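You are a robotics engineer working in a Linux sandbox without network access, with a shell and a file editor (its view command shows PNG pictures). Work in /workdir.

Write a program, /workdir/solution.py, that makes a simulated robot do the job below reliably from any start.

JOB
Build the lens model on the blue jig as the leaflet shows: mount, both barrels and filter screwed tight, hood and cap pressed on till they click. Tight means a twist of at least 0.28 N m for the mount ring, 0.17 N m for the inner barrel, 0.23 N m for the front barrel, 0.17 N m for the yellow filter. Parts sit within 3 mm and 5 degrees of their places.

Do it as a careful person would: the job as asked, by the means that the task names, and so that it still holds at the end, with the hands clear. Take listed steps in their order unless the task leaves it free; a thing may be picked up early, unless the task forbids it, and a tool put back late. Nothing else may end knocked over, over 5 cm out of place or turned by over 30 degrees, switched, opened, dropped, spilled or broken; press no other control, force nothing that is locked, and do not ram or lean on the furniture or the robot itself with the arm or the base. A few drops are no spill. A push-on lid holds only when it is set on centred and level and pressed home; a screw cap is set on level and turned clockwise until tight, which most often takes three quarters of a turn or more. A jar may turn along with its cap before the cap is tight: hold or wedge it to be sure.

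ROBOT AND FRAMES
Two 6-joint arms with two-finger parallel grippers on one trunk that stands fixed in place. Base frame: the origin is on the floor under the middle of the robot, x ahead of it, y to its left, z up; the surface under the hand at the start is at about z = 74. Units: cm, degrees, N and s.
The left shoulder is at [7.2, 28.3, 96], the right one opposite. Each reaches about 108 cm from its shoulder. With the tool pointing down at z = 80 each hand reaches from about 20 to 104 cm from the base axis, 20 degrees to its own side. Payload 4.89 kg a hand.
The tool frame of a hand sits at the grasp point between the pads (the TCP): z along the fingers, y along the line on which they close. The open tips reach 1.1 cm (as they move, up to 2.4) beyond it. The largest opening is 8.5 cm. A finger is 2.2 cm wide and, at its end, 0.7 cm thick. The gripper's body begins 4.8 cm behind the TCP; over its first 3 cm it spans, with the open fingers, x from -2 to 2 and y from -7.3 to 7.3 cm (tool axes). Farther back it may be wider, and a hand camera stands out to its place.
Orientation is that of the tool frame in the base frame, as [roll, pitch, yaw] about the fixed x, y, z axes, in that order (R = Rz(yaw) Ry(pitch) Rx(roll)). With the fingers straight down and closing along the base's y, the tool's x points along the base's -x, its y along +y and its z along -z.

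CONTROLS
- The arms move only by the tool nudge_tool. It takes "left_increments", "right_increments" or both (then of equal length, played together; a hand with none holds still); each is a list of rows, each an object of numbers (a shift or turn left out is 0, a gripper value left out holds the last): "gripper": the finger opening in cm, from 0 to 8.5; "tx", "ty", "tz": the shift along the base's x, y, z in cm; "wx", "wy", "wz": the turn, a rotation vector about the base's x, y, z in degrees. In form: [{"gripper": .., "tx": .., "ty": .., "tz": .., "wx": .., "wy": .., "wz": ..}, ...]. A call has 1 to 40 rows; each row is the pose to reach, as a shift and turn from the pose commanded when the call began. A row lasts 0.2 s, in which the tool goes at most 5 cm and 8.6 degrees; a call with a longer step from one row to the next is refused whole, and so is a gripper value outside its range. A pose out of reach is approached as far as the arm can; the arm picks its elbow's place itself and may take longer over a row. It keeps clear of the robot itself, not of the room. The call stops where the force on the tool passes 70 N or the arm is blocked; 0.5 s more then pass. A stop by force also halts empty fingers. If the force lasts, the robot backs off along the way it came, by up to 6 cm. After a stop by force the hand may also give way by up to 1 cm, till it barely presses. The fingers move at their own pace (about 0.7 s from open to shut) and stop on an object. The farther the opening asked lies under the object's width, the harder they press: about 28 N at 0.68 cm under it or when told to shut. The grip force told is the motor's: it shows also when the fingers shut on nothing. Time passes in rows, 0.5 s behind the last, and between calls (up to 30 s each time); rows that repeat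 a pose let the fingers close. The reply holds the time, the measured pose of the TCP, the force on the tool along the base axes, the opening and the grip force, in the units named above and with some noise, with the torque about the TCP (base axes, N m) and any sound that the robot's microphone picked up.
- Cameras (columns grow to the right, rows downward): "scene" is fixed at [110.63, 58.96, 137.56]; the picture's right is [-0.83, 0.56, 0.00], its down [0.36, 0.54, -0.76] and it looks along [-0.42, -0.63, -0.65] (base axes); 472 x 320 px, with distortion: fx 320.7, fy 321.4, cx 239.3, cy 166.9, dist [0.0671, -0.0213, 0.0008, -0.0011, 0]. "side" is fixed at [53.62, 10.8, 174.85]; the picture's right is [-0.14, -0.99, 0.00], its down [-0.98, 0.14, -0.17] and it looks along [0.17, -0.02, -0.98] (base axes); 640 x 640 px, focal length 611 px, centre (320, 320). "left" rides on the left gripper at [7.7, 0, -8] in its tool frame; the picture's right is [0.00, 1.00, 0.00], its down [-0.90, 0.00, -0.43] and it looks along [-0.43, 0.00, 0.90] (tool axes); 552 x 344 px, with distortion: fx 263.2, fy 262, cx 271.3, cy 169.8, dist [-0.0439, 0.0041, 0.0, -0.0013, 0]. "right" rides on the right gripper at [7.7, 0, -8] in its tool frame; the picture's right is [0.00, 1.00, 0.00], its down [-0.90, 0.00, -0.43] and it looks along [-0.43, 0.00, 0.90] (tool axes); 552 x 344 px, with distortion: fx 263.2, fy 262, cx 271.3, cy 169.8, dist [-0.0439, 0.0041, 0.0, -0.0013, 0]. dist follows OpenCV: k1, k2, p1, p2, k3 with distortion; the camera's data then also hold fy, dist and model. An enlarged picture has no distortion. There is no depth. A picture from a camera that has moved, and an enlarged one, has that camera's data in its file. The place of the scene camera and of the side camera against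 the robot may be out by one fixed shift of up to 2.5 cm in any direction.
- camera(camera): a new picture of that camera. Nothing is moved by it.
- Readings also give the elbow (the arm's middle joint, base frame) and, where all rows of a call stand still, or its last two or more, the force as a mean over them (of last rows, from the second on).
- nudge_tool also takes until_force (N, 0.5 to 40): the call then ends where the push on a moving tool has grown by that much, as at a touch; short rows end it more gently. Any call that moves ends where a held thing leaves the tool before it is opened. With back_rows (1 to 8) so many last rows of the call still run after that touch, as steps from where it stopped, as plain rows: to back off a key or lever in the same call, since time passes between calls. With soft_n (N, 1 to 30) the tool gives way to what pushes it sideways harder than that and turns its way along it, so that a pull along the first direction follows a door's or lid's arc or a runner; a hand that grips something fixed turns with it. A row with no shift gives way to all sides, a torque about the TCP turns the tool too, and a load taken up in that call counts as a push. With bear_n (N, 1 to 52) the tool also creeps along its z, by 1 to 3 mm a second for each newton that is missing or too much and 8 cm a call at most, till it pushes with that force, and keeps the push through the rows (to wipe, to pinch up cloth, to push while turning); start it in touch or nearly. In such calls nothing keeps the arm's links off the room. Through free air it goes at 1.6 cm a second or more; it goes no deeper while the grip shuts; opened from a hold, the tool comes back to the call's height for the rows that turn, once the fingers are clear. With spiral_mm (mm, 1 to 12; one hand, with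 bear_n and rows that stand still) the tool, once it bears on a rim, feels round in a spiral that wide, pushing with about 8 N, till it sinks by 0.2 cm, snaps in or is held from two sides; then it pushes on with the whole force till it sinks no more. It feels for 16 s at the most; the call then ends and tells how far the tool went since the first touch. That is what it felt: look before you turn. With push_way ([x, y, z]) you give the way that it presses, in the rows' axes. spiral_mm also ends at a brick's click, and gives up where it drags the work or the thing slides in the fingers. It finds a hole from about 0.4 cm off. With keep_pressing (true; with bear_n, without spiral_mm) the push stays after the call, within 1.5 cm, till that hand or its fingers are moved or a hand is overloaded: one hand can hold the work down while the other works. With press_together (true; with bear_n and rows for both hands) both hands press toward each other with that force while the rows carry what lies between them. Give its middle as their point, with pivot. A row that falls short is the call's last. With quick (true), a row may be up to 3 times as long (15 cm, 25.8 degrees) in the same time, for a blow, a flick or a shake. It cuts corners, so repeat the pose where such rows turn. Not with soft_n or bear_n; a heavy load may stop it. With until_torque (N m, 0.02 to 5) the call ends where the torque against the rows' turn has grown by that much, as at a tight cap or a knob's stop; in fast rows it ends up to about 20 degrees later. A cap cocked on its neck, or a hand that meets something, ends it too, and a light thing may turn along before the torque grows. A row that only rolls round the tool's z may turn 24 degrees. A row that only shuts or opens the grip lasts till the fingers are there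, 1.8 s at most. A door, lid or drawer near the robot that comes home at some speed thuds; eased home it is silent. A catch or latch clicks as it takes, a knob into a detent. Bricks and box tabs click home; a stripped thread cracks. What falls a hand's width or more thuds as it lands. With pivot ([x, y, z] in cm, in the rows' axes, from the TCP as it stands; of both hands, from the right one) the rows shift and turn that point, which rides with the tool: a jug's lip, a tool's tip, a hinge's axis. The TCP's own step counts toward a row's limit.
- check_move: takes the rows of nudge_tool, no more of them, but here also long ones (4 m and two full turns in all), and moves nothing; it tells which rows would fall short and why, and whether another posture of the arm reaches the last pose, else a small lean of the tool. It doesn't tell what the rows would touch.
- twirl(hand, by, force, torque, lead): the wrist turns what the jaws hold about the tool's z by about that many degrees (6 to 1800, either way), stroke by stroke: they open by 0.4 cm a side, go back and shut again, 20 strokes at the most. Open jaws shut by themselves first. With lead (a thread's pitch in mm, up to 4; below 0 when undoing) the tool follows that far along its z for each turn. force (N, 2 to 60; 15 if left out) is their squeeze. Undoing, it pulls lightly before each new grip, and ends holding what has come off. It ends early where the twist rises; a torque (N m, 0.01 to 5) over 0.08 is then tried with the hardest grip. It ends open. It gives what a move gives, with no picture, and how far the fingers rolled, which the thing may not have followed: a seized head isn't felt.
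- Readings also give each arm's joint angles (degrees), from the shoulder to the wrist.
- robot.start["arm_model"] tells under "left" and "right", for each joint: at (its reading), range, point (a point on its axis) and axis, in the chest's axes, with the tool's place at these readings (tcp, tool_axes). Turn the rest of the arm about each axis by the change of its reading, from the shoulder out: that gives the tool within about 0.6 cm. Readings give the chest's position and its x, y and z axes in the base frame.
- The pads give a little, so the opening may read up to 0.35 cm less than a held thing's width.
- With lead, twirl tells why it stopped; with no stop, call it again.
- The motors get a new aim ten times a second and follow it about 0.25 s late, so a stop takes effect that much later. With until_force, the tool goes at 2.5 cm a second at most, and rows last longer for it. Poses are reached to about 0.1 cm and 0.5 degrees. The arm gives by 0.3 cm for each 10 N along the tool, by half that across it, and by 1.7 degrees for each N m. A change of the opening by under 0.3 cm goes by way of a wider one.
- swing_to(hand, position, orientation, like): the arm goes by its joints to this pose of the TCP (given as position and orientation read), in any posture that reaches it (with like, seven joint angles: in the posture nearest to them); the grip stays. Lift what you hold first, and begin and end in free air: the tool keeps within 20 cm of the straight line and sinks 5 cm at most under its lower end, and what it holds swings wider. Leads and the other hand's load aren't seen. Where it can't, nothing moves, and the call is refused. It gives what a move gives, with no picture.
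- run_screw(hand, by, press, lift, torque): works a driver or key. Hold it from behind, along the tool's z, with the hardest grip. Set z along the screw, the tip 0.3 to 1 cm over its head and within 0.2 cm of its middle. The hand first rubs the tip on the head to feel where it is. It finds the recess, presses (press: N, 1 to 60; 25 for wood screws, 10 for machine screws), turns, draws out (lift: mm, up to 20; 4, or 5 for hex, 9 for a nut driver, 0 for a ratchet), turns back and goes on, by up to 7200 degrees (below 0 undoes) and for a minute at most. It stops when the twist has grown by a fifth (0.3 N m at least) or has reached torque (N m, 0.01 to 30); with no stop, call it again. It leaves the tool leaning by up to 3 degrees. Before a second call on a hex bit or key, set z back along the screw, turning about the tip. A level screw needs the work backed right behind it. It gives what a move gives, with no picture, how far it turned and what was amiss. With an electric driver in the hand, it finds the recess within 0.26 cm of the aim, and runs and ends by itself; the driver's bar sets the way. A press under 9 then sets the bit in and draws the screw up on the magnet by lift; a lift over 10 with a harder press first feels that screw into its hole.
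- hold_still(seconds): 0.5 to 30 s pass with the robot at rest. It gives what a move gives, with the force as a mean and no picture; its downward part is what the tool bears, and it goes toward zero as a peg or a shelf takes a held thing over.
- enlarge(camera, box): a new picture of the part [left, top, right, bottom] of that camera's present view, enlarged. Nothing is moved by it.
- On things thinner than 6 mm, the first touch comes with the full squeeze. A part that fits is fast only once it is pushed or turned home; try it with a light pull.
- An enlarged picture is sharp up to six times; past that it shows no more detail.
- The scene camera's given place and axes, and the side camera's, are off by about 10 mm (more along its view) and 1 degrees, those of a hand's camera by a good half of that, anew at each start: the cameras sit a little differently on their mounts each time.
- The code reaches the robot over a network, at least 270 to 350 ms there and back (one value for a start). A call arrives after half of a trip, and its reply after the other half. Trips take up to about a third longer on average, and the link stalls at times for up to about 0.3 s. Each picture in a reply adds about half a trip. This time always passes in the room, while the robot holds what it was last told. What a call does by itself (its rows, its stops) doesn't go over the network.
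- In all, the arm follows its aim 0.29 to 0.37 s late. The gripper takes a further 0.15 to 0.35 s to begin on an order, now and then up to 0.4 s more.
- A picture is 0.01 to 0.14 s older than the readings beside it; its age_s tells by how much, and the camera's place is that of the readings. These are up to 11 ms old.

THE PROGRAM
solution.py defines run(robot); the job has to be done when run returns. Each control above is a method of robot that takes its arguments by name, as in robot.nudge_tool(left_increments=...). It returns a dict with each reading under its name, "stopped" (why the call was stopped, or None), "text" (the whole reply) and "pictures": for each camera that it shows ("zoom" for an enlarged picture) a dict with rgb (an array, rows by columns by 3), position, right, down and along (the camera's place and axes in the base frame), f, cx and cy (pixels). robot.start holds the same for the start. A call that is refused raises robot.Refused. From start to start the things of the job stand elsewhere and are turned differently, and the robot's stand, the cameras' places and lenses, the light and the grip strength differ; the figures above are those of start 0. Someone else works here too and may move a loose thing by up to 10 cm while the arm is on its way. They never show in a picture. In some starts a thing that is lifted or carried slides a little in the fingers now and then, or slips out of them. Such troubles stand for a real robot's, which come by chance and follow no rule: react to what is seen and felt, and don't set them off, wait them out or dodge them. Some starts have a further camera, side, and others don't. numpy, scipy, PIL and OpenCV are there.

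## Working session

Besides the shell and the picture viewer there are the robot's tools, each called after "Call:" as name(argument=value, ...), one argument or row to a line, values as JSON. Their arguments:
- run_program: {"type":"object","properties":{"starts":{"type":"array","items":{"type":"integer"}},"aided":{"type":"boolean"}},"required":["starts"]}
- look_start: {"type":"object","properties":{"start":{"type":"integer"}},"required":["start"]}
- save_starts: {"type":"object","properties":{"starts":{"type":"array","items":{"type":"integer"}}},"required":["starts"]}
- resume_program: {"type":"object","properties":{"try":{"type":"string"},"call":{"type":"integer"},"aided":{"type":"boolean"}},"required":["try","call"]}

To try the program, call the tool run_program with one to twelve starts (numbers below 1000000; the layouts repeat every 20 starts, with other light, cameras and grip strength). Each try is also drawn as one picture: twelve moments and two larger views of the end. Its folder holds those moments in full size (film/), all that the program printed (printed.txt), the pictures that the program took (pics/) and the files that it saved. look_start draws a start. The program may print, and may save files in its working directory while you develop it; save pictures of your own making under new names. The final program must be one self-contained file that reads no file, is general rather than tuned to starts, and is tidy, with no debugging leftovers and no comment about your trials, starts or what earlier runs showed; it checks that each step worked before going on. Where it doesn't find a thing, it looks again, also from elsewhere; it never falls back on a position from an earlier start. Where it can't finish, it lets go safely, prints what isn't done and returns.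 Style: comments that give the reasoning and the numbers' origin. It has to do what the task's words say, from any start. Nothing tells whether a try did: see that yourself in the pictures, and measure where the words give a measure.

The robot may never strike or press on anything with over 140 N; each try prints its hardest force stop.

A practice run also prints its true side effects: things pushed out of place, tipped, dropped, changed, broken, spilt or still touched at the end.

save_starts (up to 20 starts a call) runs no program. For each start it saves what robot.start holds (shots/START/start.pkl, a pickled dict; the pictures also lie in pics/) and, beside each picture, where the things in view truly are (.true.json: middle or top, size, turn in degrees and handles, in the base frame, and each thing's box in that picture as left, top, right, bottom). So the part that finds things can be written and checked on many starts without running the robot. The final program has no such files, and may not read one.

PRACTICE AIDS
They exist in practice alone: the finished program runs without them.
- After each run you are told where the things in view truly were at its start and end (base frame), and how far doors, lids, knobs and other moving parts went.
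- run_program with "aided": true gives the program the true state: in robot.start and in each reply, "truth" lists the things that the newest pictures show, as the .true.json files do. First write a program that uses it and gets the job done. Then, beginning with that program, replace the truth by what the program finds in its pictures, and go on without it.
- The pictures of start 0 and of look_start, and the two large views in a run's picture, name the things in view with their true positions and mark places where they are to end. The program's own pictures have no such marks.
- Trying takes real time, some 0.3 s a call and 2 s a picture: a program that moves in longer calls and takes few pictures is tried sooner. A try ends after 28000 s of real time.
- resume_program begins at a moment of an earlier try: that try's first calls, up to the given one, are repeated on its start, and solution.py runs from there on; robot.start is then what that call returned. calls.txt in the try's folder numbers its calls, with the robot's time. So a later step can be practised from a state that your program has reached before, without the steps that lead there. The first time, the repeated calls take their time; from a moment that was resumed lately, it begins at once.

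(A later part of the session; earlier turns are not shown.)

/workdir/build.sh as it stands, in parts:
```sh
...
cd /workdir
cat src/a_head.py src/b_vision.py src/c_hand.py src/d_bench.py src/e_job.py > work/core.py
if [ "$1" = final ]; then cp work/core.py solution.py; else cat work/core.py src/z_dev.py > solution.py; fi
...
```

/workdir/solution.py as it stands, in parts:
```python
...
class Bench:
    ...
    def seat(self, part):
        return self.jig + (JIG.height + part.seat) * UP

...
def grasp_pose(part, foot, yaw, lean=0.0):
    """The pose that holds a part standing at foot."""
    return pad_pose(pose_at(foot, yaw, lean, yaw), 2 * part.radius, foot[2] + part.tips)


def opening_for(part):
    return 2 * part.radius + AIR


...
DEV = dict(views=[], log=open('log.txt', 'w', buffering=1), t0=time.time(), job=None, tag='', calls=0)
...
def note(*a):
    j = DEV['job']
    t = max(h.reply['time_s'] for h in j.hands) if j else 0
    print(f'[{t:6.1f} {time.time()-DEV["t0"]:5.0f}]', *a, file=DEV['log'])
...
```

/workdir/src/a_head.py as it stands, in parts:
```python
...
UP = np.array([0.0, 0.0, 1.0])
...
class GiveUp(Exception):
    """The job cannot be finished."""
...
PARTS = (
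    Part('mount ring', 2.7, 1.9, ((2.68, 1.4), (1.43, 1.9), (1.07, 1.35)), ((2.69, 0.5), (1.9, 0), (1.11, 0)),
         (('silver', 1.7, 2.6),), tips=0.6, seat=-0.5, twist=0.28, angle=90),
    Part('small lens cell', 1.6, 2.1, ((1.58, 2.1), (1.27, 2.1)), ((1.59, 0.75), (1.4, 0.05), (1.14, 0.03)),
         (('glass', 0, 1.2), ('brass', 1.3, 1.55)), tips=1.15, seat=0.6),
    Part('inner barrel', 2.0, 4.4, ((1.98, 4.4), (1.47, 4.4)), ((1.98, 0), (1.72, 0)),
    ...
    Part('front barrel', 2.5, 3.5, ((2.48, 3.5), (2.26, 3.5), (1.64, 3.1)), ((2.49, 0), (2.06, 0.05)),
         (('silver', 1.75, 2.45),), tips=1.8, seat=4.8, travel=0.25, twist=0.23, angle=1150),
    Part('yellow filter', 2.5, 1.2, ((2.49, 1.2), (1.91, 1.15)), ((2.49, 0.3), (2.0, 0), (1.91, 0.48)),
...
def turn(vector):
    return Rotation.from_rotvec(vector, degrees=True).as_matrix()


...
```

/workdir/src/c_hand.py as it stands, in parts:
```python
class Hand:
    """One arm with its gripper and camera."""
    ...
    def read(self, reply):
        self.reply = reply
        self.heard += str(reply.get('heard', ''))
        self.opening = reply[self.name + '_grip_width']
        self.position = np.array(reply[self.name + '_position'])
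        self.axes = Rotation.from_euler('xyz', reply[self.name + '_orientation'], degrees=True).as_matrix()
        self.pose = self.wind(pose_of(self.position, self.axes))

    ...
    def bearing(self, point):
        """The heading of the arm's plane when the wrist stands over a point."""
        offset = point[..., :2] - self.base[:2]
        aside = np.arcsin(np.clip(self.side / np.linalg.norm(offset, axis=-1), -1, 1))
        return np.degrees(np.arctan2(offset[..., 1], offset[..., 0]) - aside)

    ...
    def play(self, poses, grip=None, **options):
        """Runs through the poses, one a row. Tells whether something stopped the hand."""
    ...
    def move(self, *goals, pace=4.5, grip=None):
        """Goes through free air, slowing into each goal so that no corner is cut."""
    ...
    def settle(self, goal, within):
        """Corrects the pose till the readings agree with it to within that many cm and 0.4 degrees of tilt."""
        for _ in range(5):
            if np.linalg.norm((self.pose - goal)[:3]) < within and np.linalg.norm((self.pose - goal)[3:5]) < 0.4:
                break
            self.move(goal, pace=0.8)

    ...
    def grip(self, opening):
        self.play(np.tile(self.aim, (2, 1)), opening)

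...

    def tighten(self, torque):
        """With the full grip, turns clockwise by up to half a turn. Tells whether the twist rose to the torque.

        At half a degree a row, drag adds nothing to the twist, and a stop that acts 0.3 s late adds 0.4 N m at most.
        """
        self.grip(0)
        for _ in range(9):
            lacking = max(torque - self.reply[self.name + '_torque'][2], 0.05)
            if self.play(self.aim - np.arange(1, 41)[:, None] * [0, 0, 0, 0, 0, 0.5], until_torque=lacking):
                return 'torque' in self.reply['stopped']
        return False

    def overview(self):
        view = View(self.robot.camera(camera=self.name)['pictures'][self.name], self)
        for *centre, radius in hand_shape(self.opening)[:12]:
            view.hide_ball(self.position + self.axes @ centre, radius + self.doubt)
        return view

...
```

```bash
cd /workdir && cat work/exp9.py; echo -----; cat work/exp8.py; echo ----; cat src/z_dev.py; ls -d tries/* runs/* 2>/dev/null | tail -5; ls
```

```text
def _yaws(j):
    r = j.robot.camera(camera='scene')
    return [(t['name'][:5], t['yaw'], t['foot_top_z'][0]) for t in r['truth'] if t['name'] in ('mount ring', 'inner barrel', 'front barrel', 'yellow filter', 'large lens cell')]
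def _tighten2(hand, torque):
    j = DEV['job']
    note('RAMP before', DEV['tag'], _yaws(j), hand.pose[5])
    hand.grip(0); y0 = hand.pose[5]; out = []; high = 0
    step = 4 if DEV['tag'] == 'front barrel' else 2
    for k in range(45):
        hand.play(hand.aim - np.minimum(np.arange(1, 9), 4)[:, None] * [0, 0, 0, 0, 0, step / 4])
        tq = hand.reply[hand.name + '_torque'][2]
        out.append(f'{y0 - hand.pose[5]:.0f}:{tq:.2f}' + str(hand.reply.get('heard', '')))
        high += tq > 0.7
        if k % 8 == 7 or high > 1:
            note('RAMP', ' '.join(out), _yaws(j)); out = []
        if high > 1: break
    return True
Hand.tighten = _tighten2
def _build(j):
    j.insist(j.prepare, 4)
    bare = j.bench.jig[1] < 7
    for part in PARTS[:10]:
        if part in PARTS[3:6] or (bare and not part.twist): continue
        j.rolled = 0.0
        j.insist(lambda _: j.add(part), 3)
Job.build = _build
-----

def _yaws(j):
    r = j.robot.camera(camera='scene')
    return [(t['name'][:6], t['yaw']) for t in r['truth'] if t['name'] in ('mount ring', 'inner barrel', 'front barrel', 'yellow filter')]
_tighten = Hand.tighten
def _tighten2(hand, torque):
    j = DEV['job']
    note('RAMP before', _yaws(j), hand.pose[5])
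    r = _tighten(hand, torque)
    note('RAMP after', r, _yaws(j), hand.pose[5], hand.reply[hand.name + '_torque'], hand.reply['stopped'], hand.heard)
    if DEV['tag'] in ('front barrel', 'yellow filter'):
        y0 = hand.pose[5]; out = []
        for k in range(8):
            hand.read(j.robot.nudge_tool(**{hand.name + '_increments': [dict(wz=-0.5)] * 3}))
            out.append(f'{hand.pose[5] - y0:.1f}:{hand.reply[hand.name + "_torque"][2]:.2f}' + str(hand.reply.get('heard', '')))
        hand.aim = hand.pose
        note('RAMP', ' '.join(out), _yaws(j))
    return r
Hand.tighten = _tighten2
_screw = Job.screw
def _screw2(j, part):
    try: _screw(j, part)
    except Setback as e: raise GiveUp(e)
    if part.name == 'yellow filter': raise GiveUp('experiment over')
Job.screw = _screw2
----


# ---------------------------------------------------------------- development wrapper
import pickle, time, inspect, traceback
np.set_printoptions(precision=2, suppress=True, linewidth=200)
DEV = dict(views=[], log=open('log.txt', 'w', buffering=1), t0=time.time(), job=None, tag='', calls=0)
TRUE_NAME = {'focus ring': 'ribbed focus ring'}
def note(*a):
    j = DEV['job']
    t = max(h.reply['time_s'] for h in j.hands) if j else 0
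    print(f'[{t:6.1f} {time.time()-DEV["t0"]:5.0f}]', *a, file=DEV['log'])
def true_things():
    j = DEV['job']
    if 'truth' not in j.robot.start: return {}
    return {t['name']: t for t in DEV.get('truth', [])}
def _wrap(cls, name, after):
    f = getattr(cls, name) if cls else globals()[name]
    def g(*a, **k):
        try:
            r = f(*a, **k)
        except Setback as e:
            note('  !!', name, e); raise
        after(r, *a, **k); return r
    if cls: setattr(cls, name, g)
    else: globals()[name] = g
def _keep(v, h, *a):
    caller = [f.function for f in inspect.stack()[2:5]]
    j = DEV['job']; held = j.hold and (j.hold.part.name, j.hold.foot.copy())
    DEV['views'].append(dict(picture=v.picture, hand=h.name, position=h.position, axes=h.axes, opening=h.opening, caller=caller, part=DEV['tag'],
        mount_error=h.mount_error.copy(), table_colour=h.table_colour, args=a, held=held, upright=j.hold and j.hold.axes, truth=true_things(), time=h.reply['time_s'],
        jig=None if j.bench.jig is None else j.bench.jig.copy(), top=None if j.bench.jig is None else j.bench.top(),
        leaflet=j.bench.leaflet, feet={p.name: f for p, f in j.bench.feet.items()}, built=len(j.bench.built)))
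    note('   picture', len(DEV['views']) - 1, caller[0])
_wrap(Hand, 'look', _keep); _wrap(Hand, 'overview', _keep)
def _played(r, h, poses, grip=None, **o):
    if r or o or 'heard' in h.reply or grip == 0:
        note('   play', h.name, o, 'grip', grip, 'pose', h.pose, 'off', (h.pose - poses[-1])[:3], 'F', h.reply[h.name + '_force'], 'w', h.opening, h.reply[h.name + '_grip_force'], (h.reply['stopped'] or '')[:110], h.reply.get('heard', ''))
_wrap(Hand, 'play', _played)
_wrap(Hand, 'settle', lambda r, h, goal, w: note('   settled', h.pose - goal))
def _fit(r, view, part, foot, axes=np.eye(3), free=(0, 1)):
    if part is not JIG:
        t = true_things().get(TRUE_NAME.get(part.name, part.name))
        note('   fit', part.name, free, r[0], 'change', (r[0] - foot) @ axes, turn_of(axes.T @ r[1])[:2], f'support {r[2]:.2f}', ('true', t['centre'], t['foot_top_z'], t['tilt']) if t else '')
_wrap(None, 'fit_rims', _fit)
_wrap(None, 'best_match', lambda r, v, part, near, span: part is not JIG and note('   match', part.name, f'{r[0]:.2f}', r[1], 'moved', (r[1] - near)[:2]))
_wrap(None, 'fit_camera', lambda r, h, v, f: note('camera', h.name, h.mount_error, r))
def _pose(r, views, part, spot, rise, hollow):
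    t = true_things().get(TRUE_NAME.get(part.name, part.name))
    note('POSE', part.name, len(views), 'spot', spot, f'score {r[0]:.2f}', r[1], f'tilt {np.degrees(np.arccos(r[2][2])):.0f}', ('true', t['centre'], t['foot_top_z'], t['tilt']) if t else '')
_wrap(None, 'find_pose', _pose)
_wrap(None, 'label_score', lambda r, v, p, m, a: note('LABEL', p.name, len(v), f'{r:.3f}', a, true_things().get(TRUE_NAME.get(p.name, p.name), {}).get('tilt')))
_wrap(Job, 'choose_rescue', lambda r, j, p, m, a: note('RESCUE', r[0].name, r[1], r[2], 'lean', round(lean_for(axes_of(r[1])[2])), 'wanted', round(lean_for(a @ axes_of(r[1]))), 'room', j.bench.hand_room(r[1][None], r[2] + AIR)))
_wrap(None, 'find_strays', lambda r, *a: note('strays', [x[:2] for x in r]))
_wrap(None, 'find_jig', lambda r, *a: note('jig', r))
_wrap(None, 'find_leaflet', lambda r, *a: note('leaflet', r))
_wrap(Bench, 'place_parts', lambda r, b, v, w: note('parts', ' '.join(f'{p.name[:5]} {f[0]:.1f},{f[1]:.1f}' for p, f in b.feet.items()), 'missing', [p.name for p in w if p not in b.feet]))
def _route(r, b, h, goal, opening, load=None):
    poses = np.concatenate([leg(a, c, 1.0) for a, c in zip([h.aim] + r, r)])
    room = b.hand_room(poses, opening, load=load).min()
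    if room < 1.0 or len(r) > 3: note('   route', h.name, h.aim, '->', goal, len(r), f'room {room:.2f}')
_wrap(Bench, 'route', _route)
_wrap(Job, 'choose_grasp', lambda r, j, part: note('grasp', part.name, r[0].name, r[1], r[2], 'room', j.bench.hand_room(r[1][None], opening_for(part), skip=part)))
_wrap(Job, 'feel_height', lambda r, j, h: note('table', j.bench.table))
_wrap(Job, 'set_down', lambda r, j: note('set down'))
for _n in ('pick', 'set_on', 'screw', 'press', 'prepare', 'search'): _wrap(Job, _n, lambda *a: None)
_add = Job.add
def _add2(j, part):
    DEV['tag'] = part.name; note('=====', part.name); return _add(j, part)
Job.add = _add2
_init = Job.__init__
def _init2(j, robot):
    _init(j, robot); DEV['job'] = j
Job.__init__ = _init2
class _Spy:
    def __init__(s, robot): s._r = robot; s.start = robot.start; s.Refused = robot.Refused
    def __getattr__(s, n):
        def call(**k):
            DEV['calls'] += 1
            r = getattr(s._r, n)(**k)
            if n in ('camera', 'enlarge') and 'truth' in r: DEV['truth'] = r['truth']
            if n == 'twirl':
                note('   twirl', k['by'], bool(r['stopped']), r[k['hand']+'_position'], r[k['hand']+'_orientation'], [l for l in r['text'].split('\n') if not l.startswith(('left', 'right', 'chest', 'time_s'))])
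            return r
        return call
_run = run
def run(robot):
    try:
        _run(_Spy(robot))
    except Exception:
        note(traceback.format_exc()); print(traceback.format_exc()[-600:])
    note('end')
    for v in DEV['views']:
        v['picture'] = dict(v['picture'], rgb=cv2.imencode('.png', v['picture']['rgb'])[1])
    pickle.dump(DEV['views'], open('views.pkl', 'wb'))
runs/023_start19
runs/023_start26
runs/023_start40
runs/024_start26
runs/024_start40
__pycache__
build.sh
pics
runs
shots
solution.py
src
start0
work
```

```bash
cd /workdir && ls runs | tail -30; for d in runs/023_start26 runs/024_start26; do echo == $d; awk '/===== front barrel/,/===== yellow/' $d/log.txt | cut -c1-330 | grep -v picture | head -60; done
```

```text
018_start31
018_start34
018_start40
018_start42
019_start10
019_start23
019_start28
019_start29
019_start31
019_start34
019_start40
019_start42
019_start5
019_start7
020_start10
020_start3
020_start5
021_start10
021_start3
021_start5
022_start12
022_start19
022_start26
022_start40
023_start12
023_start19
023_start26
023_start40
024_start26
024_start40
== runs/023_start26
[ 624.6   541] ===== front barrel
[ 624.6   541] grasp front barrel left [ 92.6   10.93  77.97  -4.71  -1.68 109.57] False room [1.26]
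[ 628.4   543]    match front barrel 0.77 [92.98 10.76 74.  ] moved [ 0.34 -0.06]
[ 628.4   543]    fit front barrel (0, 1) [92.96 10.82 74.  ] change [-0.02  0.06  0.  ] [0. 0.] support 0.63 ('true', [93.1, 10.8, 75.7], [74.0, 77.5], 0)
[ 633.1   546]    play left {'until_force': 6.0} grip None pose [ 92.94  10.86  77.83  -5.    -1.45 109.49] off [ 0.02 -0.07 -0.14] F [-0.1, 0.3, 0.7] w 6.34 0.1  
[ 634.3   546]    settled [ 0.05 -0.07 -0.02 -0.29  0.22 -0.09]
[ 636.8   548]    play left {} grip 0 pose [ 92.96  10.9   77.93  -4.78  -1.49 109.59] off [ 0.01  0.01 -0.03] F [-0.2, -0.5, -0.4] w 4.93 41.4  
[ 636.8   549]    fit front barrel (0, 1) [92.88 10.83 74.  ] change [-0.09 -0.    0.  ] [0. 0.] support 0.55 ('true', [93.0, 10.8, 75.7], [74.0, 77.5], 0)
[ 645.0   556]    play left {'until_force': 4.0} grip None pose [ 85.52   0.73  79.53  -4.83  -1.92 109.51] off [-0.04  0.13  0.09] F [0.4, 0.2, -0.7] w 4.93 40.8  
[ 648.6   558]    play left {'until_force': 3.0} grip None pose [ 85.53   0.59  77.95  -4.87  -1.83 109.5 ] off [-0.03 -0.01  0.81] F [0.2, -0.3, -0.3] w 4.93 41.1 stopped in row 14 (left hand): the force on the tool changed by as much as was asked; the commanded pose now l 
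[ 652.4   560] set down
[ 652.4   560] grasp front barrel left [ 85.48   0.48  77.88   0.     0.   113.01] True room [5.18]
[ 653.6   562]    match front barrel 0.77 [85.5   0.42 74.  ] moved [ 0.02 -0.06]
[ 653.6   562]    fit front barrel (0, 1) [85.48  0.49 74.  ] change [-0.02  0.07  0.  ] [0. 0.] support 0.69 ('true', [85.6, 0.5, 75.7], [74.0, 77.5], 0)
[ 658.3   564]    play left {'until_force': 6.0} grip None pose [ 85.55   0.42  77.94   0.28   0.12 113.  ] off [ 0.07 -0.07  0.06] F [1.0, -0.5, -0.3] w 6.41 0.0  
[ 658.3   564]    settled [ 0.07 -0.07  0.06  0.28  0.12 -0.01]
[ 660.6   565]    play left {} grip 0 pose [ 85.56   0.38  78.01  -0.04   0.09 113.  ] off [ 0.05 -0.08  0.1 ] F [0.2, -0.9, 3.0] w 4.98 41.2  
[ 660.6   566]    fit front barrel (0, 1) [85.41  0.49 74.  ] change [-0.1  -0.01 -0.  ] [0. 0.] support 0.54 ('true', [85.5, 0.4, 75.7], [74.0, 77.5], 0)
[ 667.5   572]    fit front barrel (0, 1) [82.93 15.05 85.11] change [-0.01 -0.01 -0.  ] [0. 0.] support 0.49 ('true', [83.0, 15.0, 86.9], [85.1, 88.6], 0)
[ 669.2   576]    settled [-0.08 -0.06 -0.02 -0.04  0.09 -0.  ]
[ 673.4   585]    play left {'until_force': 8.0, 'soft_n': 1} grip None pose [ 83.01  14.93  84.97  -0.04   0.09 113.1 ] off [-0.02  0.01  0.36] F [-0.2, 1.0, 1.5] w 4.98 41.0 stopped in row 17 (left hand): the force on the tool changed by as much as was asked; the commanded pose now l 
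[ 677.0   588]    fit front barrel (0, 1) [82.92 14.98 80.95] change [ 0.03 -0.03  0.  ] [0. 0.] support 0.60 ('true', [83.0, 15.0, 82.7], [80.9, 84.4], 0)
[ 686.5   592]    settled [ 0.03  0.03  0.09 -0.07 -0.35  0.  ]
[ 686.5   706]    twirl 1440 False [82.97, 14.97, 84.68] [-179.9, 0.6, 23.7] ['fingers rolled: 990.0', 'strokes: 6']
[ 750.4   713]    settled [ 0.05 -0.03 -0.02 -0.13  0.05  0.  ]
[ 750.4   747]    twirl 1440 True [82.99, 14.93, 84.73] [180.0, 0.0, 98.9] ['fingers rolled: 83.0', 'strokes: 3', 'stopped: the twist at the wrist rose to the torque asked for']
[ 782.5   751]    settled [-0.01  0.02 -0.05  0.1   0.02 -0.22]
[ 782.5   752] RAMP before [('mount ', -145.0), ('inner ', 65.0), ('front ', 148.0), ('yellow', 107.0)] 9.899999999999999
[ 785.5   756]    play left {} grip 0 pose [82.9  14.97 84.68  0.1   0.02  9.7 ] off [ 0.01 -0.05  0.02] F [-0.6, -1.3, 0.3] w 4.96 41.3  
[ 800.3   793]    play left {'until_torque': 0.41000000000000003} grip None pose [82.9  15.   84.68  0.1  -0.02 -9.6 ] off [0.01 0.01 0.01] F [-0.3, 0.6, -0.6] w 4.96 41.6  
[ 809.7   817]    play left {'until_torque': 0.22000000000000003} grip None pose [ 82.9   15.02  84.68   0.19  -0.08 -22.1 ] off [0.   0.02 0.01] F [0.0, 0.1, 1.1] w 4.96 41.3 stopped in row 26 (left hand): the torque grew by the amount asked; the commanded pose is now the measured one 
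[ 809.7   818] RAMP after True [('mount ', -145.0), ('inner ', 65.0), ('front ', 116.0), ('yellow', 107.0)] -22.100000000000016 [0.0, 0.03, -0.04] stopped in row 26 (left hand): the torque grew by the amount asked; the commanded pose is now the measured one 
[ 822.0   849] RAMP -0.2:0.17 -0.4:0.19 -1.1:0.19 -1.3:0.25 -2.1:0.21 -2.4:0.16 -3.1:0.17 -3.3:0.18 [('mount ', -146.0), ('inner ', 65.0), ('front ', 113.0), ('yellow', 107.0)]
[ 826.0   852] ===== yellow filter
== runs/024_start26
[ 653.4   707] ===== front barrel
[ 653.4   707] grasp front barrel left [  92.54   10.77   77.97    2.16   -4.51 -154.43] False room [1.23]
[ 658.9   710]    match front barrel 0.77 [92.98 10.84 74.01] moved [0.34 0.02]
[ 658.9   710]    fit front barrel (0, 1) [92.95 10.81 74.01] change [-0.03 -0.03  0.  ] [0. 0.] support 0.73 ('true', [93.1, 10.8, 75.7], [74.0, 77.5], 0)
[ 663.4   713]    play left {'until_force': 6.0} grip None pose [  92.94   10.72   77.91    2.02   -4.24 -154.5 ] off [ 0.09 -0.04 -0.06] F [0.1, 0.2, 0.0] w 6.41 0.0  
[ 663.4   713]    settled [ 0.09 -0.04 -0.06 -0.14  0.27 -0.07]
[ 665.9   715]    play left {} grip 0 pose [  92.9    10.71   78.      2.15   -4.51 -154.5 ] off [ 0.   -0.03  0.06] F [0.7, 0.6, -0.8] w 5.02 41.6  
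[ 665.9   716]    fit front barrel (0, 1) [92.94 10.81 74.01] change [-0.04  0.06  0.  ] [0. 0.] support 0.53 ('true', [93.1, 10.8, 75.8], [74.0, 77.5], 0)
[ 673.8   723]    play left {'until_force': 4.0} grip None pose [  85.45    0.38   79.38    2.15   -4.51 -154.5 ] off [ 0.   -0.02 -0.12] F [0.7, -0.4, -1.5] w 5.02 40.9  
[ 677.1   726]    play left {'until_force': 3.0} grip None pose [  85.42    0.38   77.99    2.15   -4.51 -154.5 ] off [-0.03 -0.02  0.79] F [0.0, 0.2, 0.4] w 5.02 41.9 stopped in row 12 (left hand): the force on the tool changed by as much as was asked; the commanded pose now l 
[ 680.9   728] set down
[ 680.9   728] grasp front barrel left [  85.47    0.48   77.89    0.      0.   -150.99] True room [3.83]
[ 682.2   729]    match front barrel 0.80 [85.49  0.5  74.01] moved [0.02 0.02]
[ 682.2   729]    fit front barrel (0, 1) [85.46  0.45 74.01] change [-0.03 -0.05  0.  ] [0. 0.] support 0.80 ('true', [85.6, 0.4, 75.7], [74.0, 77.5], 0)
[ 686.9   731]    play left {'until_force': 6.0} grip None pose [  85.43    0.48   77.9    -0.22   -0.01 -150.7 ] off [-0.03  0.03  0.01] F [-0.5, -0.1, -0.8] w 6.44 0.1  
[ 686.9   731]    settled [-0.03  0.03  0.01 -0.22 -0.01  0.29]
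[ 689.6   732]    play left {} grip 0 pose [  85.43    0.47   77.91   -0.22   -0.01 -150.7 ] off [-0.01  0.01  0.02] F [0.0, -0.5, -0.5] w 4.99 42.2  
[ 689.6   734]    fit front barrel (0, 1) [85.41  0.52 74.01] change [-0.03  0.05  0.  ] [0. 0.] support 0.61 ('true', [85.5, 0.5, 75.7], [74.0, 77.5], 0)
[ 696.5   740]    fit front barrel (0, 1) [82.87 15.04 85.16] change [ 0.01  0.03 -0.  ] [0. 0.] support 0.64 ('true', [83.0, 15.0, 86.9], [85.1, 88.7], 0)
[ 700.5   742]    settled [ 0.06 -0.02  0.03  0.14 -0.04  0.01]
[ 705.0   746]    play left {'until_force': 8.0, 'soft_n': 1} grip None pose [  82.88   14.93   84.86   -0.36    0.03 -150.6 ] off [-0.02 -0.    0.35] F [-1.2, 0.1, 5.5] w 4.99 41.7  
[ 709.0   749]    fit front barrel (0, 1) [82.9  15.   80.96] change [ 0.01 -0.    0.  ] [0. 0.] support 0.78 ('true', [83.0, 15.0, 82.7], [80.9, 84.4], 0)
[ 717.4   752]    settled [ 0.   -0.04 -0.01  0.22  0.01  0.01]
[ 717.4   796]    twirl 1440 False [82.99, 14.99, 84.55] [179.1, 0.1, 19.7] ['fingers rolled: 910.0', 'strokes: 6']
[ 785.7   798]    settled [-0.02 -0.03 -0.01  0.13 -0.06  0.08]
[ 785.7   822]    twirl 1440 True [83.0, 14.96, 84.68] [179.7, -0.1, 108.9] ['fingers rolled: 131.0', 'strokes: 3', 'stopped: the twist at the wrist rose to the torque asked for']
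[ 817.1   824]    settled [ 0.   -0.04 -0.05  0.12 -0.08 -0.02]
[ 817.1   825] RAMP before front barrel [('large', 78.0, 81.9), ('mount', -143.0, 75.4), ('inner', 50.0, 76.9), ('front', -180.0, 80.7), ('yello', 107.0, 74.0)] 10.1000872665069
[ 819.8   828]    play left {} grip 0 pose [82.89 14.97 84.65  0.12 -0.08 10.  ] off [ 0.   -0.01 -0.01] F [0.3, 0.0, 0.5] w 4.94 41.3  
[ 834.7   852] RAMP 4:0.22 8:0.26 11:0.30 15:0.32 19:0.71 23:0.73 [('large', 60.0, 81.9), ('mount', -145.0, 75.4), ('inner', 49.0, 76.9), ('front', 162.0, 80.7), ('yello', 107.0, 74.0)]
[ 838.8   855] ===== yellow filter
```

```bash
cd /workdir && ls runs/024_start26 runs/023_start26; cat runs/023_start26/printed.txt | cut -c1-300 | head -20; for d in runs/022_start12 runs/022_start19 runs/022_start26 runs/022_start40 runs/023_start12 runs/023_start19 runs/023_start40; do echo == $d; awk '/===== front barrel/,/===== yellow/' $d/log.txt | cut -c1-250 | grep -E 'RAMP|twirl|grasp' | head -12; done; python3 - <<'E'
import pickle
v=pickle.load(open('/workdir/runs/023_start26/views.pkl','rb'))
print(v[-1]['truth'].get('front barrel'))
E
```

```text
runs/023_start26:
calls.txt
film
film.png
log.txt
pics
printed.txt
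solution.py
views.pkl

runs/024_start26:
calls.txt
film
film.png
log.txt
pics
printed.txt
solution.py
views.pkl
the fingers missed the aperture ring
the left hand did not get through (stopped in row 9 (left hand): the held thing left the tool; the commanded pose is now the measured one)
Giving up: experiment over. Not done: yellow filter, lens hood, hood cap
== runs/022_start12
== runs/022_start19
== runs/022_start26
== runs/022_start40
== runs/023_start12
[ 597.3   531] grasp front barrel right [ 91.56 -17.62  77.88   0.     0.    -3.75] True room [7.49]
[ 641.5   689]    twirl 1440 False [83.02, 0.03, 84.63] [179.4, -0.2, 45.9] ['fingers rolled: 1030.0', 'strokes: 7']
[ 712.9   727]    twirl 1440 True [83.01, 0.01, 84.74] [179.7, -0.1, -107.5] ['fingers rolled: 26.0', 'strokes: 2', 'stopped: the twist at the wrist rose to the torque asked for']
[ 741.8   729] RAMP before [('mount ', -131.0), ('inner ', 24.0), ('front ', -96.0), ('yellow', 44.0)] 72.4997381999476
[ 786.3   849] RAMP after True [('mount ', -131.0), ('inner ', 24.0), ('front ', -162.0), ('yellow', 44.0)] 5.799999999999995 [0.0, 0.0, -0.09] stopped in row 16 (right hand): the torque grew by the amount asked; the commanded pose is now the measure
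[ 799.0   880] RAMP -0.1:0.18 -0.3:0.20 -1.0:0.20 -1.3:0.27 -2.0:0.16 -2.3:0.18 -3.0:0.18 -3.2:0.26 [('mount ', -131.0), ('inner ', 24.0), ('front ', -165.0), ('yellow', 44.0)]
== runs/023_start19
[ 590.4   515] grasp front barrel right [75.18 -6.1  77.9   0.    0.    6.51] True room [1.28]
[ 622.5   664]    twirl 1440 False [78.02, 5.04, 84.55] [179.4, 0.0, 57.4] ['fingers rolled: 1030.0', 'strokes: 7']
[ 696.3   698]    twirl 1440 True [78.02, 5.01, 84.74] [-179.9, -0.2, -152.2] ['fingers rolled: 16.0', 'strokes: 2', 'stopped: the twist at the wrist rose to the torque asked for']
[ 724.0   701] RAMP before [('mount ', -44.0), ('inner ', -171.0), ('front ', 22.0), ('yellow', -134.0)] 44.00017453314672
[ 777.7   828] RAMP after True [('mount ', -44.0), ('inner ', -171.0), ('front ', -49.0), ('yellow', -134.0)] -37.40052360050352 [0.01, 0.01, -0.03] stopped in row 5 (right hand): the torque grew by the amount asked; the commanded pose is now the mea
[ 790.6   862] RAMP -0.2:0.19 -0.4:0.16 -1.0:0.23 -1.5:0.15 -1.8:0.22 -2.4:0.20 -3.1:0.20 -3.3:0.19 [('mount ', -44.0), ('inner ', -171.0), ('front ', -52.0), ('yellow', -134.0)]
== runs/023_start40
[ 601.5   529] grasp front barrel right [ 90.42  -7.09  77.97  -4.15  -2.79 123.97] False room [6.09]
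[ 629.5   548] grasp front barrel right [ 80.95  -8.56  77.88   0.     0.   124.65] True room [4.8]
[ 660.5   685]    twirl 1440 False [78.0, 5.0, 84.5] [179.6, -0.1, 55.0] ['fingers rolled: 970.0', 'strokes: 6']
[ 724.7   727]    twirl 1440 True [78.0, 4.99, 84.71] [-179.8, -0.1, 170.3] ['fingers rolled: 104.0', 'strokes: 3', 'stopped: the twist at the wrist rose to the torque asked for']
[ 757.6   732] RAMP before [('mount ', 7.0), ('inner ', -64.0), ('front ', 111.0), ('yellow', -86.0)] 43.90008726650691
[ 787.0   796] RAMP after True [('mount ', 7.0), ('inner ', -64.0), ('front ', 75.0), ('yellow', -86.0)] 7.699999999999989 [0.0, 0.0, -0.12] stopped in row 35 (right hand): the torque grew by the amount asked; the commanded pose is now the measured o
[ 799.7   826] RAMP -0.1:0.20 -0.3:0.21 -1.0:0.19 -1.3:0.25 -2.0:0.19 -2.2:0.19 -3.0:0.21 -3.3:0.20 [('mount ', 7.0), ('inner ', -64.0), ('front ', 72.0), ('yellow', -86.0)]
{'name': 'front barrel', 'centre': [83.0, 15.0, 82.5], 'size': [5.0, 5.0, 3.5], 'yaw': 113.0, 'tilt': 0, 'foot_top_z': [80.7, 84.2]}
```

```bash
cd /workdir && for d in runs/024_start26 runs/024_start40; do echo == $d; grep -E 'RAMP' $d/log.txt | cut -c1-260; done; grep -E 'RAMP' runs/022*/log.txt | cut -c1-260 | head -40
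```

```text
== runs/024_start26
[ 169.9   165] RAMP before mount ring [('large', 158.0, 74.0), ('mount', -130.0, 75.4), ('inner', 65.0, 74.0), ('front', 162.0, 74.0), ('yello', 107.0, 74.0)] 10.19982546685327
[ 192.7   192] RAMP 2:0.20 4:0.22 6:0.24 8:0.25 10:0.30 12:0.27 14:0.32 15:0.64 [('large', 158.0, 74.0), ('mount', -145.0, 75.4), ('inner', 65.0, 74.0), ('front', 162.0, 74.0), ('yello', 107.0, 74.0)]
[ 213.2   222] RAMP 17:0.69 19:0.60 21:0.56 23:0.42 26:0.34 28:0.20 30:0.17 31:0.46 [('large', 158.0, 74.0), ('mount', -145.0, 75.4), ('inner', 65.0, 74.0), ('front', 162.0, 74.0), ('yello', 107.0, 74.0)]
[ 218.7   232] RAMP 33:0.77 35:0.94 [('large', 158.0, 74.0), ('mount', -145.0, 75.4), ('inner', 65.0, 74.0), ('front', 162.0, 74.0), ('yello', 107.0, 74.0)]
[ 478.5   490] RAMP before inner barrel [('large', 158.0, 74.0), ('mount', -145.0, 75.4), ('inner', 70.0, 76.9), ('front', 162.0, 74.0), ('yello', 107.0, 74.0)] 42.20017453314672
[ 501.4   521] RAMP 1:0.13 3:0.17 6:0.21 8:0.12 9:0.17 11:0.22 13:0.21 15:0.20 [('large', 158.0, 74.0), ('mount', -145.0, 75.4), ('inner', 59.0, 76.9), ('front', 162.0, 74.0), ('yello', 107.0, 74.0)]
[ 521.9   558] RAMP 17:0.27 19:0.28 21:0.30 23:0.30 25:0.31 27:0.45 29:0.70 30:0.63 [('large', 158.0, 74.0), ('mount', -145.0, 75.4), ('inner', 49.0, 76.9), ('front', 162.0, 74.0), ('yello', 107.0, 74.0)]
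[ 542.4   581] RAMP 33:0.57 35:0.45 37:0.44 39:0.32 41:0.32 43:0.29 46:0.13 47:0.21 [('large', 158.0, 74.0), ('mount', -145.0, 75.4), ('inner', 49.0, 76.9), ('front', 162.0, 74.0), ('yello', 107.0, 74.0)]
[ 563.8   613] RAMP 49:0.40 51:0.61 53:0.66 55:0.63 57:0.52 59:0.46 61:0.39 63:0.36 [('large', 158.0, 74.0), ('mount', -145.0, 75.4), ('inner', 49.0, 76.9), ('front', 162.0, 74.0), ('yello', 107.0, 74.0)]
[ 585.1   651] RAMP 65:0.26 68:0.15 70:0.14 71:0.37 73:0.55 75:0.64 77:0.71 79:0.50 [('large', 158.0, 74.0), ('mount', -145.0, 75.4), ('inner', 49.0, 76.9), ('front', 162.0, 74.0), ('yello', 107.0, 74.0)]
[ 817.1   825] RAMP before front barrel [('large', 78.0, 81.9), ('mount', -143.0, 75.4), ('inner', 50.0, 76.9), ('front', -180.0, 80.7), ('yello', 107.0, 74.0)] 10.1000872665069
[ 834.7   852] RAMP 4:0.22 8:0.26 11:0.30 15:0.32 19:0.71 23:0.73 [('large', 60.0, 81.9), ('mount', -145.0, 75.4), ('inner', 49.0, 76.9), ('front', 162.0, 80.7), ('yello', 107.0, 74.0)]
[ 939.1   956] RAMP before yellow filter [('large', 67.0, 81.9), ('mount', -138.0, 75.4), ('inner', 56.0, 76.9), ('front', 169.0, 80.7), ('yello', 124.0, 83.9)] 10.200349066559255
[ 962.0   984] RAMP 2:0.29 4:0.29 6:0.28 8:0.29 10:0.30 12:0.34 14:0.31 16:0.32 [('large', 60.0, 81.9), ('mount', -145.0, 75.4), ('inner', 49.0, 76.9), ('front', 162.0, 80.7), ('yello', 109.0, 83.9)]
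[ 982.5  1008] RAMP 18:0.34 19:0.34 21:0.28 24:0.12 26:0.30 27:0.42 29:0.60 31:0.75 [('large', 60.0, 81.9), ('mount', -145.0, 75.4), ('inner', 49.0, 76.9), ('front', 162.0, 80.7), ('yello', 107.0, 83.9)]
[ 985.5  1011] RAMP 33:0.73 [('large', 60.0, 81.9), ('mount', -145.0, 75.4), ('inner', 49.0, 76.9), ('front', 162.0, 80.7), ('yello', 107.0, 83.9)]
== runs/024_start40
[ 170.7   160] RAMP before mount ring [('large', 44.0, 74.0), ('mount', 27.0, 75.4), ('inner', -64.0, 74.0), ('front', 125.0, 74.0), ('yello', -86.0, 74.0)] 2.300174533146734
[ 194.9   188] RAMP 1:0.16 3:0.20 5:0.22 8:0.23 9:0.28 11:0.28 13:0.24 16:0.28 [('large', 44.0, 74.0), ('mount', 12.0, 75.4), ('inner', -64.0, 74.0), ('front', 125.0, 74.0), ('yello', -86.0, 74.0)]
[ 213.1   213] RAMP 17:0.30 19:0.46 21:0.29 23:0.26 25:0.48 26:0.80 28:1.07 [('large', 44.0, 74.0), ('mount', 10.0, 75.4), ('inner', -64.0, 74.0), ('front', 125.0, 74.0), ('yello', -86.0, 74.0)]
[ 346.8   382] RAMP before inner barrel [('large', 44.0, 74.0), ('mount', 11.0, 75.4), ('inner', -42.0, 76.9), ('front', 125.0, 74.0), ('yello', -86.0, 74.0)] 2.4000000000000057
[ 370.1   405] RAMP 2:0.12 4:0.14 6:0.17 8:0.19 9:0.25 11:0.29 14:0.30 15:0.31 [('large', 44.0, 74.0), ('mount', 11.0, 75.4), ('inner', -57.0, 76.9), ('front', 125.0, 74.0), ('yello', -86.0, 74.0)]
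[ 390.8   430] RAMP 17:0.29 19:0.26 21:0.32 23:0.49 25:0.39 27:0.26 29:0.16 31:0.38 [('large', 44.0, 74.0), ('mount', 11.0, 75.4), ('inner', -64.0, 76.9), ('front', 125.0, 74.0), ('yello', -86.0, 74.0)]
[ 398.9   444] RAMP 33:0.59 34:0.77 36:0.71 [('large', 44.0, 74.0), ('mount', 10.0, 75.4), ('inner', -64.0, 76.9), ('front', 125.0, 74.0), ('yello', -86.0, 74.0)]
[ 539.0   571] RAMP before front barrel [('large', 44.0, 74.0), ('mount', 11.0, 75.4), ('inner', -64.0, 76.9), ('front', 148.0, 80.7), ('yello', -86.0, 74.0)] 85.7999127334931
[ 562.3   597] RAMP 3:0.15 7:0.19 11:0.23 15:0.28 19:0.36 23:0.33 27:0.70 31:0.56 [('large', 44.0, 74.0), ('mount', 11.0, 75.4), ('inner', -64.0, 76.9), ('front', 125.0, 80.7), ('yello', -86.0, 74.0)]
[ 572.9   613] RAMP 35:0.27 39:0.62 42:0.99 46:0.83 [('large', 44.0, 74.0), ('mount', 10.0, 75.4), ('inner', -64.0, 76.9), ('front', 125.0, 80.7), ('yello', -86.0, 74.0)]
[ 669.0   708] RAMP before yellow filter [('large', 44.0, 74.0), ('mount', 11.0, 75.4), ('inner', -64.0, 76.9), ('front', 125.0, 80.7), ('yello', -68.0, 83.9)] 43.999999999999986
[ 692.3   726] RAMP 2:0.16 3:0.23 5:0.23 7:0.27 9:0.33 11:0.30 14:0.32 15:0.32 [('large', 44.0, 74.0), ('mount', 11.0, 75.4), ('inner', -64.0, 76.9), ('front', 125.0, 80.7), ('yello', -84.0, 83.9)]
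[ 713.0   745] RAMP 17:0.34 19:0.54 21:0.44 23:0.39 26:0.26 27:0.41 29:0.59 30:0.77 [('large', 44.0, 74.0), ('mount', 10.0, 75.4), ('inner', -64.0, 76.9), ('front', 125.0, 80.7), ('yello', -86.0, 83.9)]
[ 716.0   748] RAMP 32:0.99 [('large', 44.0, 74.0), ('mount', 10.0, 75.4), ('inner', -64.0, 76.9), ('front', 125.0, 80.7), ('yello', -86.0, 83.9)]
```

```bash
cd /workdir && python3 - <<'E'
import re
p='src/c_hand.py'
s=open(p).read()
if 'def tighten' not in s:
    p='src/a_head.py'; s=open(p).read()
print(p)
a=s.index('    def tighten(self, torque):')
b=s.index('    def overview(self):')
new='''    def tighten(self, torque):
        """With the full grip, turns clockwise by up to half a turn. Tells whether the twist rose to the torque.

        Only a twist that is read at rest counts, since the pads stick and slip while they move. It rises by up to
        0.15 N m a degree, so the steps get shorter as it nears the torque.
        """
        self.grip(0)
        last_yaw, twist = self.aim[5] - 180, 0.0
        while twist < torque and self.aim[5] > last_yaw:
            step = np.clip(20 * (torque - twist), 2, 5)
            self.play(self.aim - np.minimum(np.arange(1, 8) / 3, 1)[:, None] * [0, 0, 0, 0, 0, step])
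            twist = self.reply[self.name + '_torque'][2]
        return twist >= torque

'''
s=s[:a]+new+s[b:]
open(p,'w').write(s)
E
sed -i 's/twist=0.23, angle=1150/twist=0.23, angle=1070/' src/a_head.py
cat > work/exp10.py <<'E'

def _yaws(j):
    r = j.robot.camera(camera='scene')
    return ' '.join(f"{t['name'][:5]}:{t['yaw']:.0f}/{t['foot_top_z'][0]}" for t in r['truth'] if np.hypot(*(np.array(t['centre'][:2]) - j.bench.jig[:2])) < 1 and 'yaw' in t)
_tighten = Hand.tighten
_play = Hand.play
CURVE = []
def _play2(hand, poses, grip=None, **o):
    r = _play(hand, poses, grip, **o)
    CURVE.append(f'{hand.pose[5]:.0f}:{hand.reply[hand.name + "_torque"][2]:.2f}' + str(hand.reply.get('heard', '')))
    return r
Hand.play = _play2
def _tighten2(hand, torque):
    j = DEV['job']
    note('RAMP before', DEV['tag'], _yaws(j))
    CURVE.clear()
    r = _tighten(hand, torque)
    note('RAMP curve', r, ' '.join(CURVE)); note('RAMP after', _yaws(j))
    if DEV['tag'] == 'front barrel':
        part = PARTS[8]
        high = 0
        for rnd in range(3):
            hand.grip(opening_for(part))
            pose = grasp_pose(part, j.bench.seat(part) + 0.1 * UP, hand.bearing(j.bench.jig) + 20)
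            hand.move(pose, pace=1.5); hand.settle(pose, 0.08); hand.grip(0)
            CURVE.clear()
            for k in range(24):
                hand.play(hand.aim - np.minimum(np.arange(1, 8) / 3, 1)[:, None] * [0, 0, 0, 0, 0, 4])
                high += hand.reply[hand.name + '_torque'][2] > 0.8
                if k % 8 == 7 or high > 1:
                    note('RAMP more', ' '.join(CURVE), hand.reply[hand.name + '_force'], _yaws(j)); CURVE.clear()
                if high > 1: break
            if high > 1: break
        raise GiveUp('experiment over')
    return r
Hand.tighten = _tighten2
E
./build.sh && cat work/exp10.py >> solution.py && python3 -m py_compile solution.py
```

```text
src/c_hand.py
```

Call:
run_program(
  starts=[26,40,12,19],
  aided=true,
)

```text
start 26: the program ran to its end; ended at 1134 s after 447 calls; force stops 0; side effects: none; picture: runs/025_start26/film.png
truly, at the start (base frame, cm): small lens cell middle [82.1, -10.2, 75.1], turned -119.0 degrees; scale ring middle [66.7, 19.7, 74.5], turned 97.0 degrees; ribbed focus ring middle [81.6, 32.7, 74.9], turned -120.0 degrees; aperture ring middle [71.0, 6.4, 74.5], turned -140.0 degrees; iris unit middle [90.9, 33.6, 74.8], turned 105.0 degrees; large lens cell middle [78.7, 25.0, 74.8], turned 158.0 degrees; mount ring middle [65.6, 38.0, 74.9], turned -55.0 degrees; inner barrel middle [94.8, 46.3, 76.2], turned 65.0 degrees; front barrel middle [93.1, 10.8, 75.7], turned 162.0 degrees; yellow filter middle [67.8, -10.0, 74.6], turned 107.0 degrees; lens hood middle [77.4, 46.2, 75.4], turned 177.0 degrees; hood cap middle [95.8, -4.1, 74.7], turned 39.0 degrees
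truly, at the end (base frame, cm): small lens cell middle [83.0, 15.0, 77.6], turned -120.0 degrees; scale ring middle [83.0, 15.0, 77.4], turned 101.0 degrees; ribbed focus ring middle [83.0, 14.9, 78.8], turned -122.0 degrees; aperture ring middle [83.0, 15.0, 80.2], turned -143.0 degrees; iris unit middle [83.0, 15.0, 81.5], turned 75.0 degrees; large lens cell middle [83.0, 15.0, 82.7], turned 51.0 degrees; mount ring middle [83.0, 15.0, 76.4], turned -149.0 degrees; inner barrel middle [83.0, 15.0, 79.2], turned 65.0 degrees; front barrel middle [83.0, 15.0, 82.5], turned -7.0 degrees; yellow filter middle [67.8, -10.0, 74.6], turned 107.0 degrees; lens hood middle [77.4, 46.2, 75.4], turned 177.0 degrees; hood cap middle [95.8, -4.1, 74.7], turned 39.0 degrees
the left hand did not get through (stopped in row 7 (left hand): the held thing left the tool; the commanded pose is now the measured one)
the left hand did not get through (stopped in row 9 (left hand): the held thing left the tool; the commanded pose is now the measured one)
Giving up: experiment over. Not done: front barrel, yellow filter, lens hood, hood cap

start 40: the program ran to its end; ended at 967 s after 370 calls; force stops 0; side effects: none; picture: runs/025_start40/film.png
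truly, at the start (base frame, cm): small lens cell middle [87.2, -22.6, 75.1], turned -130.0 degrees; scale ring middle [90.6, 9.2, 74.5], turned 117.0 degrees; ribbed focus ring middle [74.8, 19.0, 74.9], turned -31.0 degrees; aperture ring middle [79.4, -17.3, 74.5], turned 56.0 degrees; iris unit middle [72.8, -4.1, 74.8], turned 110.0 degrees; large lens cell middle [66.3, -7.3, 74.8], turned 44.0 degrees; mount ring middle [84.7, 37.7, 74.9], turned 101.0 degrees; inner barrel middle [92.6, 19.8, 76.2], turned -64.0 degrees; front barrel middle [90.6, -7.0, 75.7], turned 125.0 degrees; yellow filter middle [57.0, -8.0, 74.6], turned -86.0 degrees; lens hood middle [74.3, 39.7, 75.4], turned 100.0 degrees; hood cap middle [66.7, 5.1, 74.7], turned -96.0 degrees
truly, at the end (base frame, cm): small lens cell middle [78.0, 5.0, 77.6], turned -130.0 degrees; scale ring middle [78.0, 5.0, 77.4], turned 116.0 degrees; ribbed focus ring middle [78.0, 5.0, 78.8], turned -33.0 degrees; aperture ring middle [78.0, 5.0, 80.2], turned 53.0 degrees; iris unit middle [78.0, 4.9, 81.5], turned 62.0 degrees; large lens cell middle [78.0, 4.9, 82.7], turned -72.0 degrees; mount ring middle [78.0, 5.0, 76.4], turned 9.0 degrees; inner barrel middle [78.0, 5.0, 79.2], turned -64.0 degrees; front barrel middle [78.0, 5.0, 82.5], turned -57.0 degrees; yellow filter middle [57.0, -8.0, 74.6], turned -86.0 degrees; lens hood middle [74.3, 39.7, 75.4], turned 100.0 degrees; hood cap middle [66.7, 5.1, 74.7], turned -96.0 degrees
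Giving up: experiment over. Not done: front barrel, yellow filter, lens hood, hood cap

start 12: the program ran to its end; ended at 3115 s after 1228 calls; force stops 1, the hardest at 70 N; side effects: lens nose is still touched; picture: runs/025_start12/film.png
truly, at the start (base frame, cm): small lens cell middle [77.2, -22.1, 75.1], turned 80.0 degrees; scale ring middle [69.9, -32.8, 74.5], turned -135.0 degrees; ribbed focus ring middle [78.6, 11.2, 74.9], turned -6.0 degrees; aperture ring middle [57.9, -24.4, 74.5], turned -39.0 degrees; iris unit middle [86.6, 20.7, 74.8], turned 2.0 degrees; large lens cell middle [71.3, 5.4, 74.8], turned -12.0 degrees; mount ring middle [65.3, -14.8, 74.9], turned -67.0 degrees; inner barrel middle [96.8, -8.7, 76.2], turned 24.0 degrees; front barrel middle [91.7, -17.7, 75.7], turned -111.0 degrees; yellow filter middle [95.4, 3.0, 74.6], turned 44.0 degrees; lens hood middle [60.1, 9.6, 75.4], turned 80.0 degrees; hood cap middle [80.8, -11.7, 74.7], turned 141.0 degrees
truly, at the end (base frame, cm): small lens cell middle [83.0, 0.0, 77.6], turned 81.0 degrees; scale ring middle [83.0, -0.1, 77.4], turned -136.0 degrees; ribbed focus ring middle [83.0, -0.1, 78.8], turned -7.0 degrees; aperture ring middle [83.0, 0.0, 80.2], turned -41.0 degrees; iris unit middle [83.0, 0.0, 81.5], turned -20.0 degrees; large lens cell middle [83.1, -0.1, 82.7], turned -86.0 degrees; mount ring middle [83.0, 0.0, 76.4], turned -156.0 degrees; inner barrel middle [83.0, 0.0, 79.2], turned 24.0 degrees; front barrel middle [83.0, 0.0, 82.5], turned 139.0 degrees; yellow filter middle [95.4, 3.0, 74.6], turned 44.0 degrees; lens hood middle [60.1, 9.6, 75.4], turned 80.0 degrees; hood cap middle [80.8, -11.7, 74.7], turned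 141.0 degrees; leaflet middle [112.0, -12.7, 87.3], turned -92.0 degrees
the inner barrel does not screw home
the inner barrel does not screw home
the iris unit is not where it was
Giving up: experiment over. Not done: front barrel, yellow filter, lens hood, hood cap

start 19: the program ran to its end; ended at 1224 s after 466 calls; force stops 0; side effects: none; picture: runs/025_start19/film.png
truly, at the start (base frame, cm): small lens cell middle [71.3, 5.1, 75.1], turned -83.0 degrees; scale ring middle [66.8, -13.9, 74.5], turned 49.0 degrees; ribbed focus ring middle [86.6, 13.6, 74.9], turned -144.0 degrees; aperture ring middle [79.3, -26.5, 74.5], turned -38.0 degrees; iris unit middle [79.1, 12.4, 74.8], turned -74.0 degrees; large lens cell middle [88.1, -6.9, 74.8], turned 130.0 degrees; mount ring middle [68.4, 19.2, 74.9], turned 46.0 degrees; inner barrel middle [61.1, 29.1, 76.2], turned -171.0 degrees; front barrel middle [75.3, -6.1, 75.7], turned 3.0 degrees; yellow filter middle [59.2, 8.7, 74.6], turned -134.0 degrees; lens hood middle [81.2, 28.7, 75.4], turned -23.0 degrees; hood cap middle [57.6, -19.7, 74.7], turned 59.0 degrees
truly, at the end (base frame, cm): small lens cell middle [78.0, 4.9, 77.6], turned -83.0 degrees; scale ring middle [78.1, 5.0, 77.4], turned 33.0 degrees; ribbed focus ring middle [78.0, 5.0, 78.8], turned -146.0 degrees; aperture ring middle [78.0, 5.0, 80.2], turned -40.0 degrees; iris unit middle [78.0, 5.0, 81.5], turned -105.0 degrees; large lens cell middle [78.1, 5.0, 82.7], turned 47.0 degrees; mount ring middle [78.0, 5.0, 76.4], turned -38.0 degrees; inner barrel middle [78.0, 5.0, 79.2], turned -173.0 degrees; front barrel middle [78.0, 5.0, 82.5], turned -123.0 degrees; yellow filter middle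 [59.2, 8.7, 74.6], turned -134.0 degrees; lens hood middle [81.2, 28.7, 75.4], turned -23.0 degrees; hood cap middle [57.6, -19.7, 74.7], turned 59.0 degrees
the mount ring is not where it was
the scale ring has shifted in the fingers
Giving up: experiment over. Not done: front barrel, yellow filter, lens hood, hood cap
```

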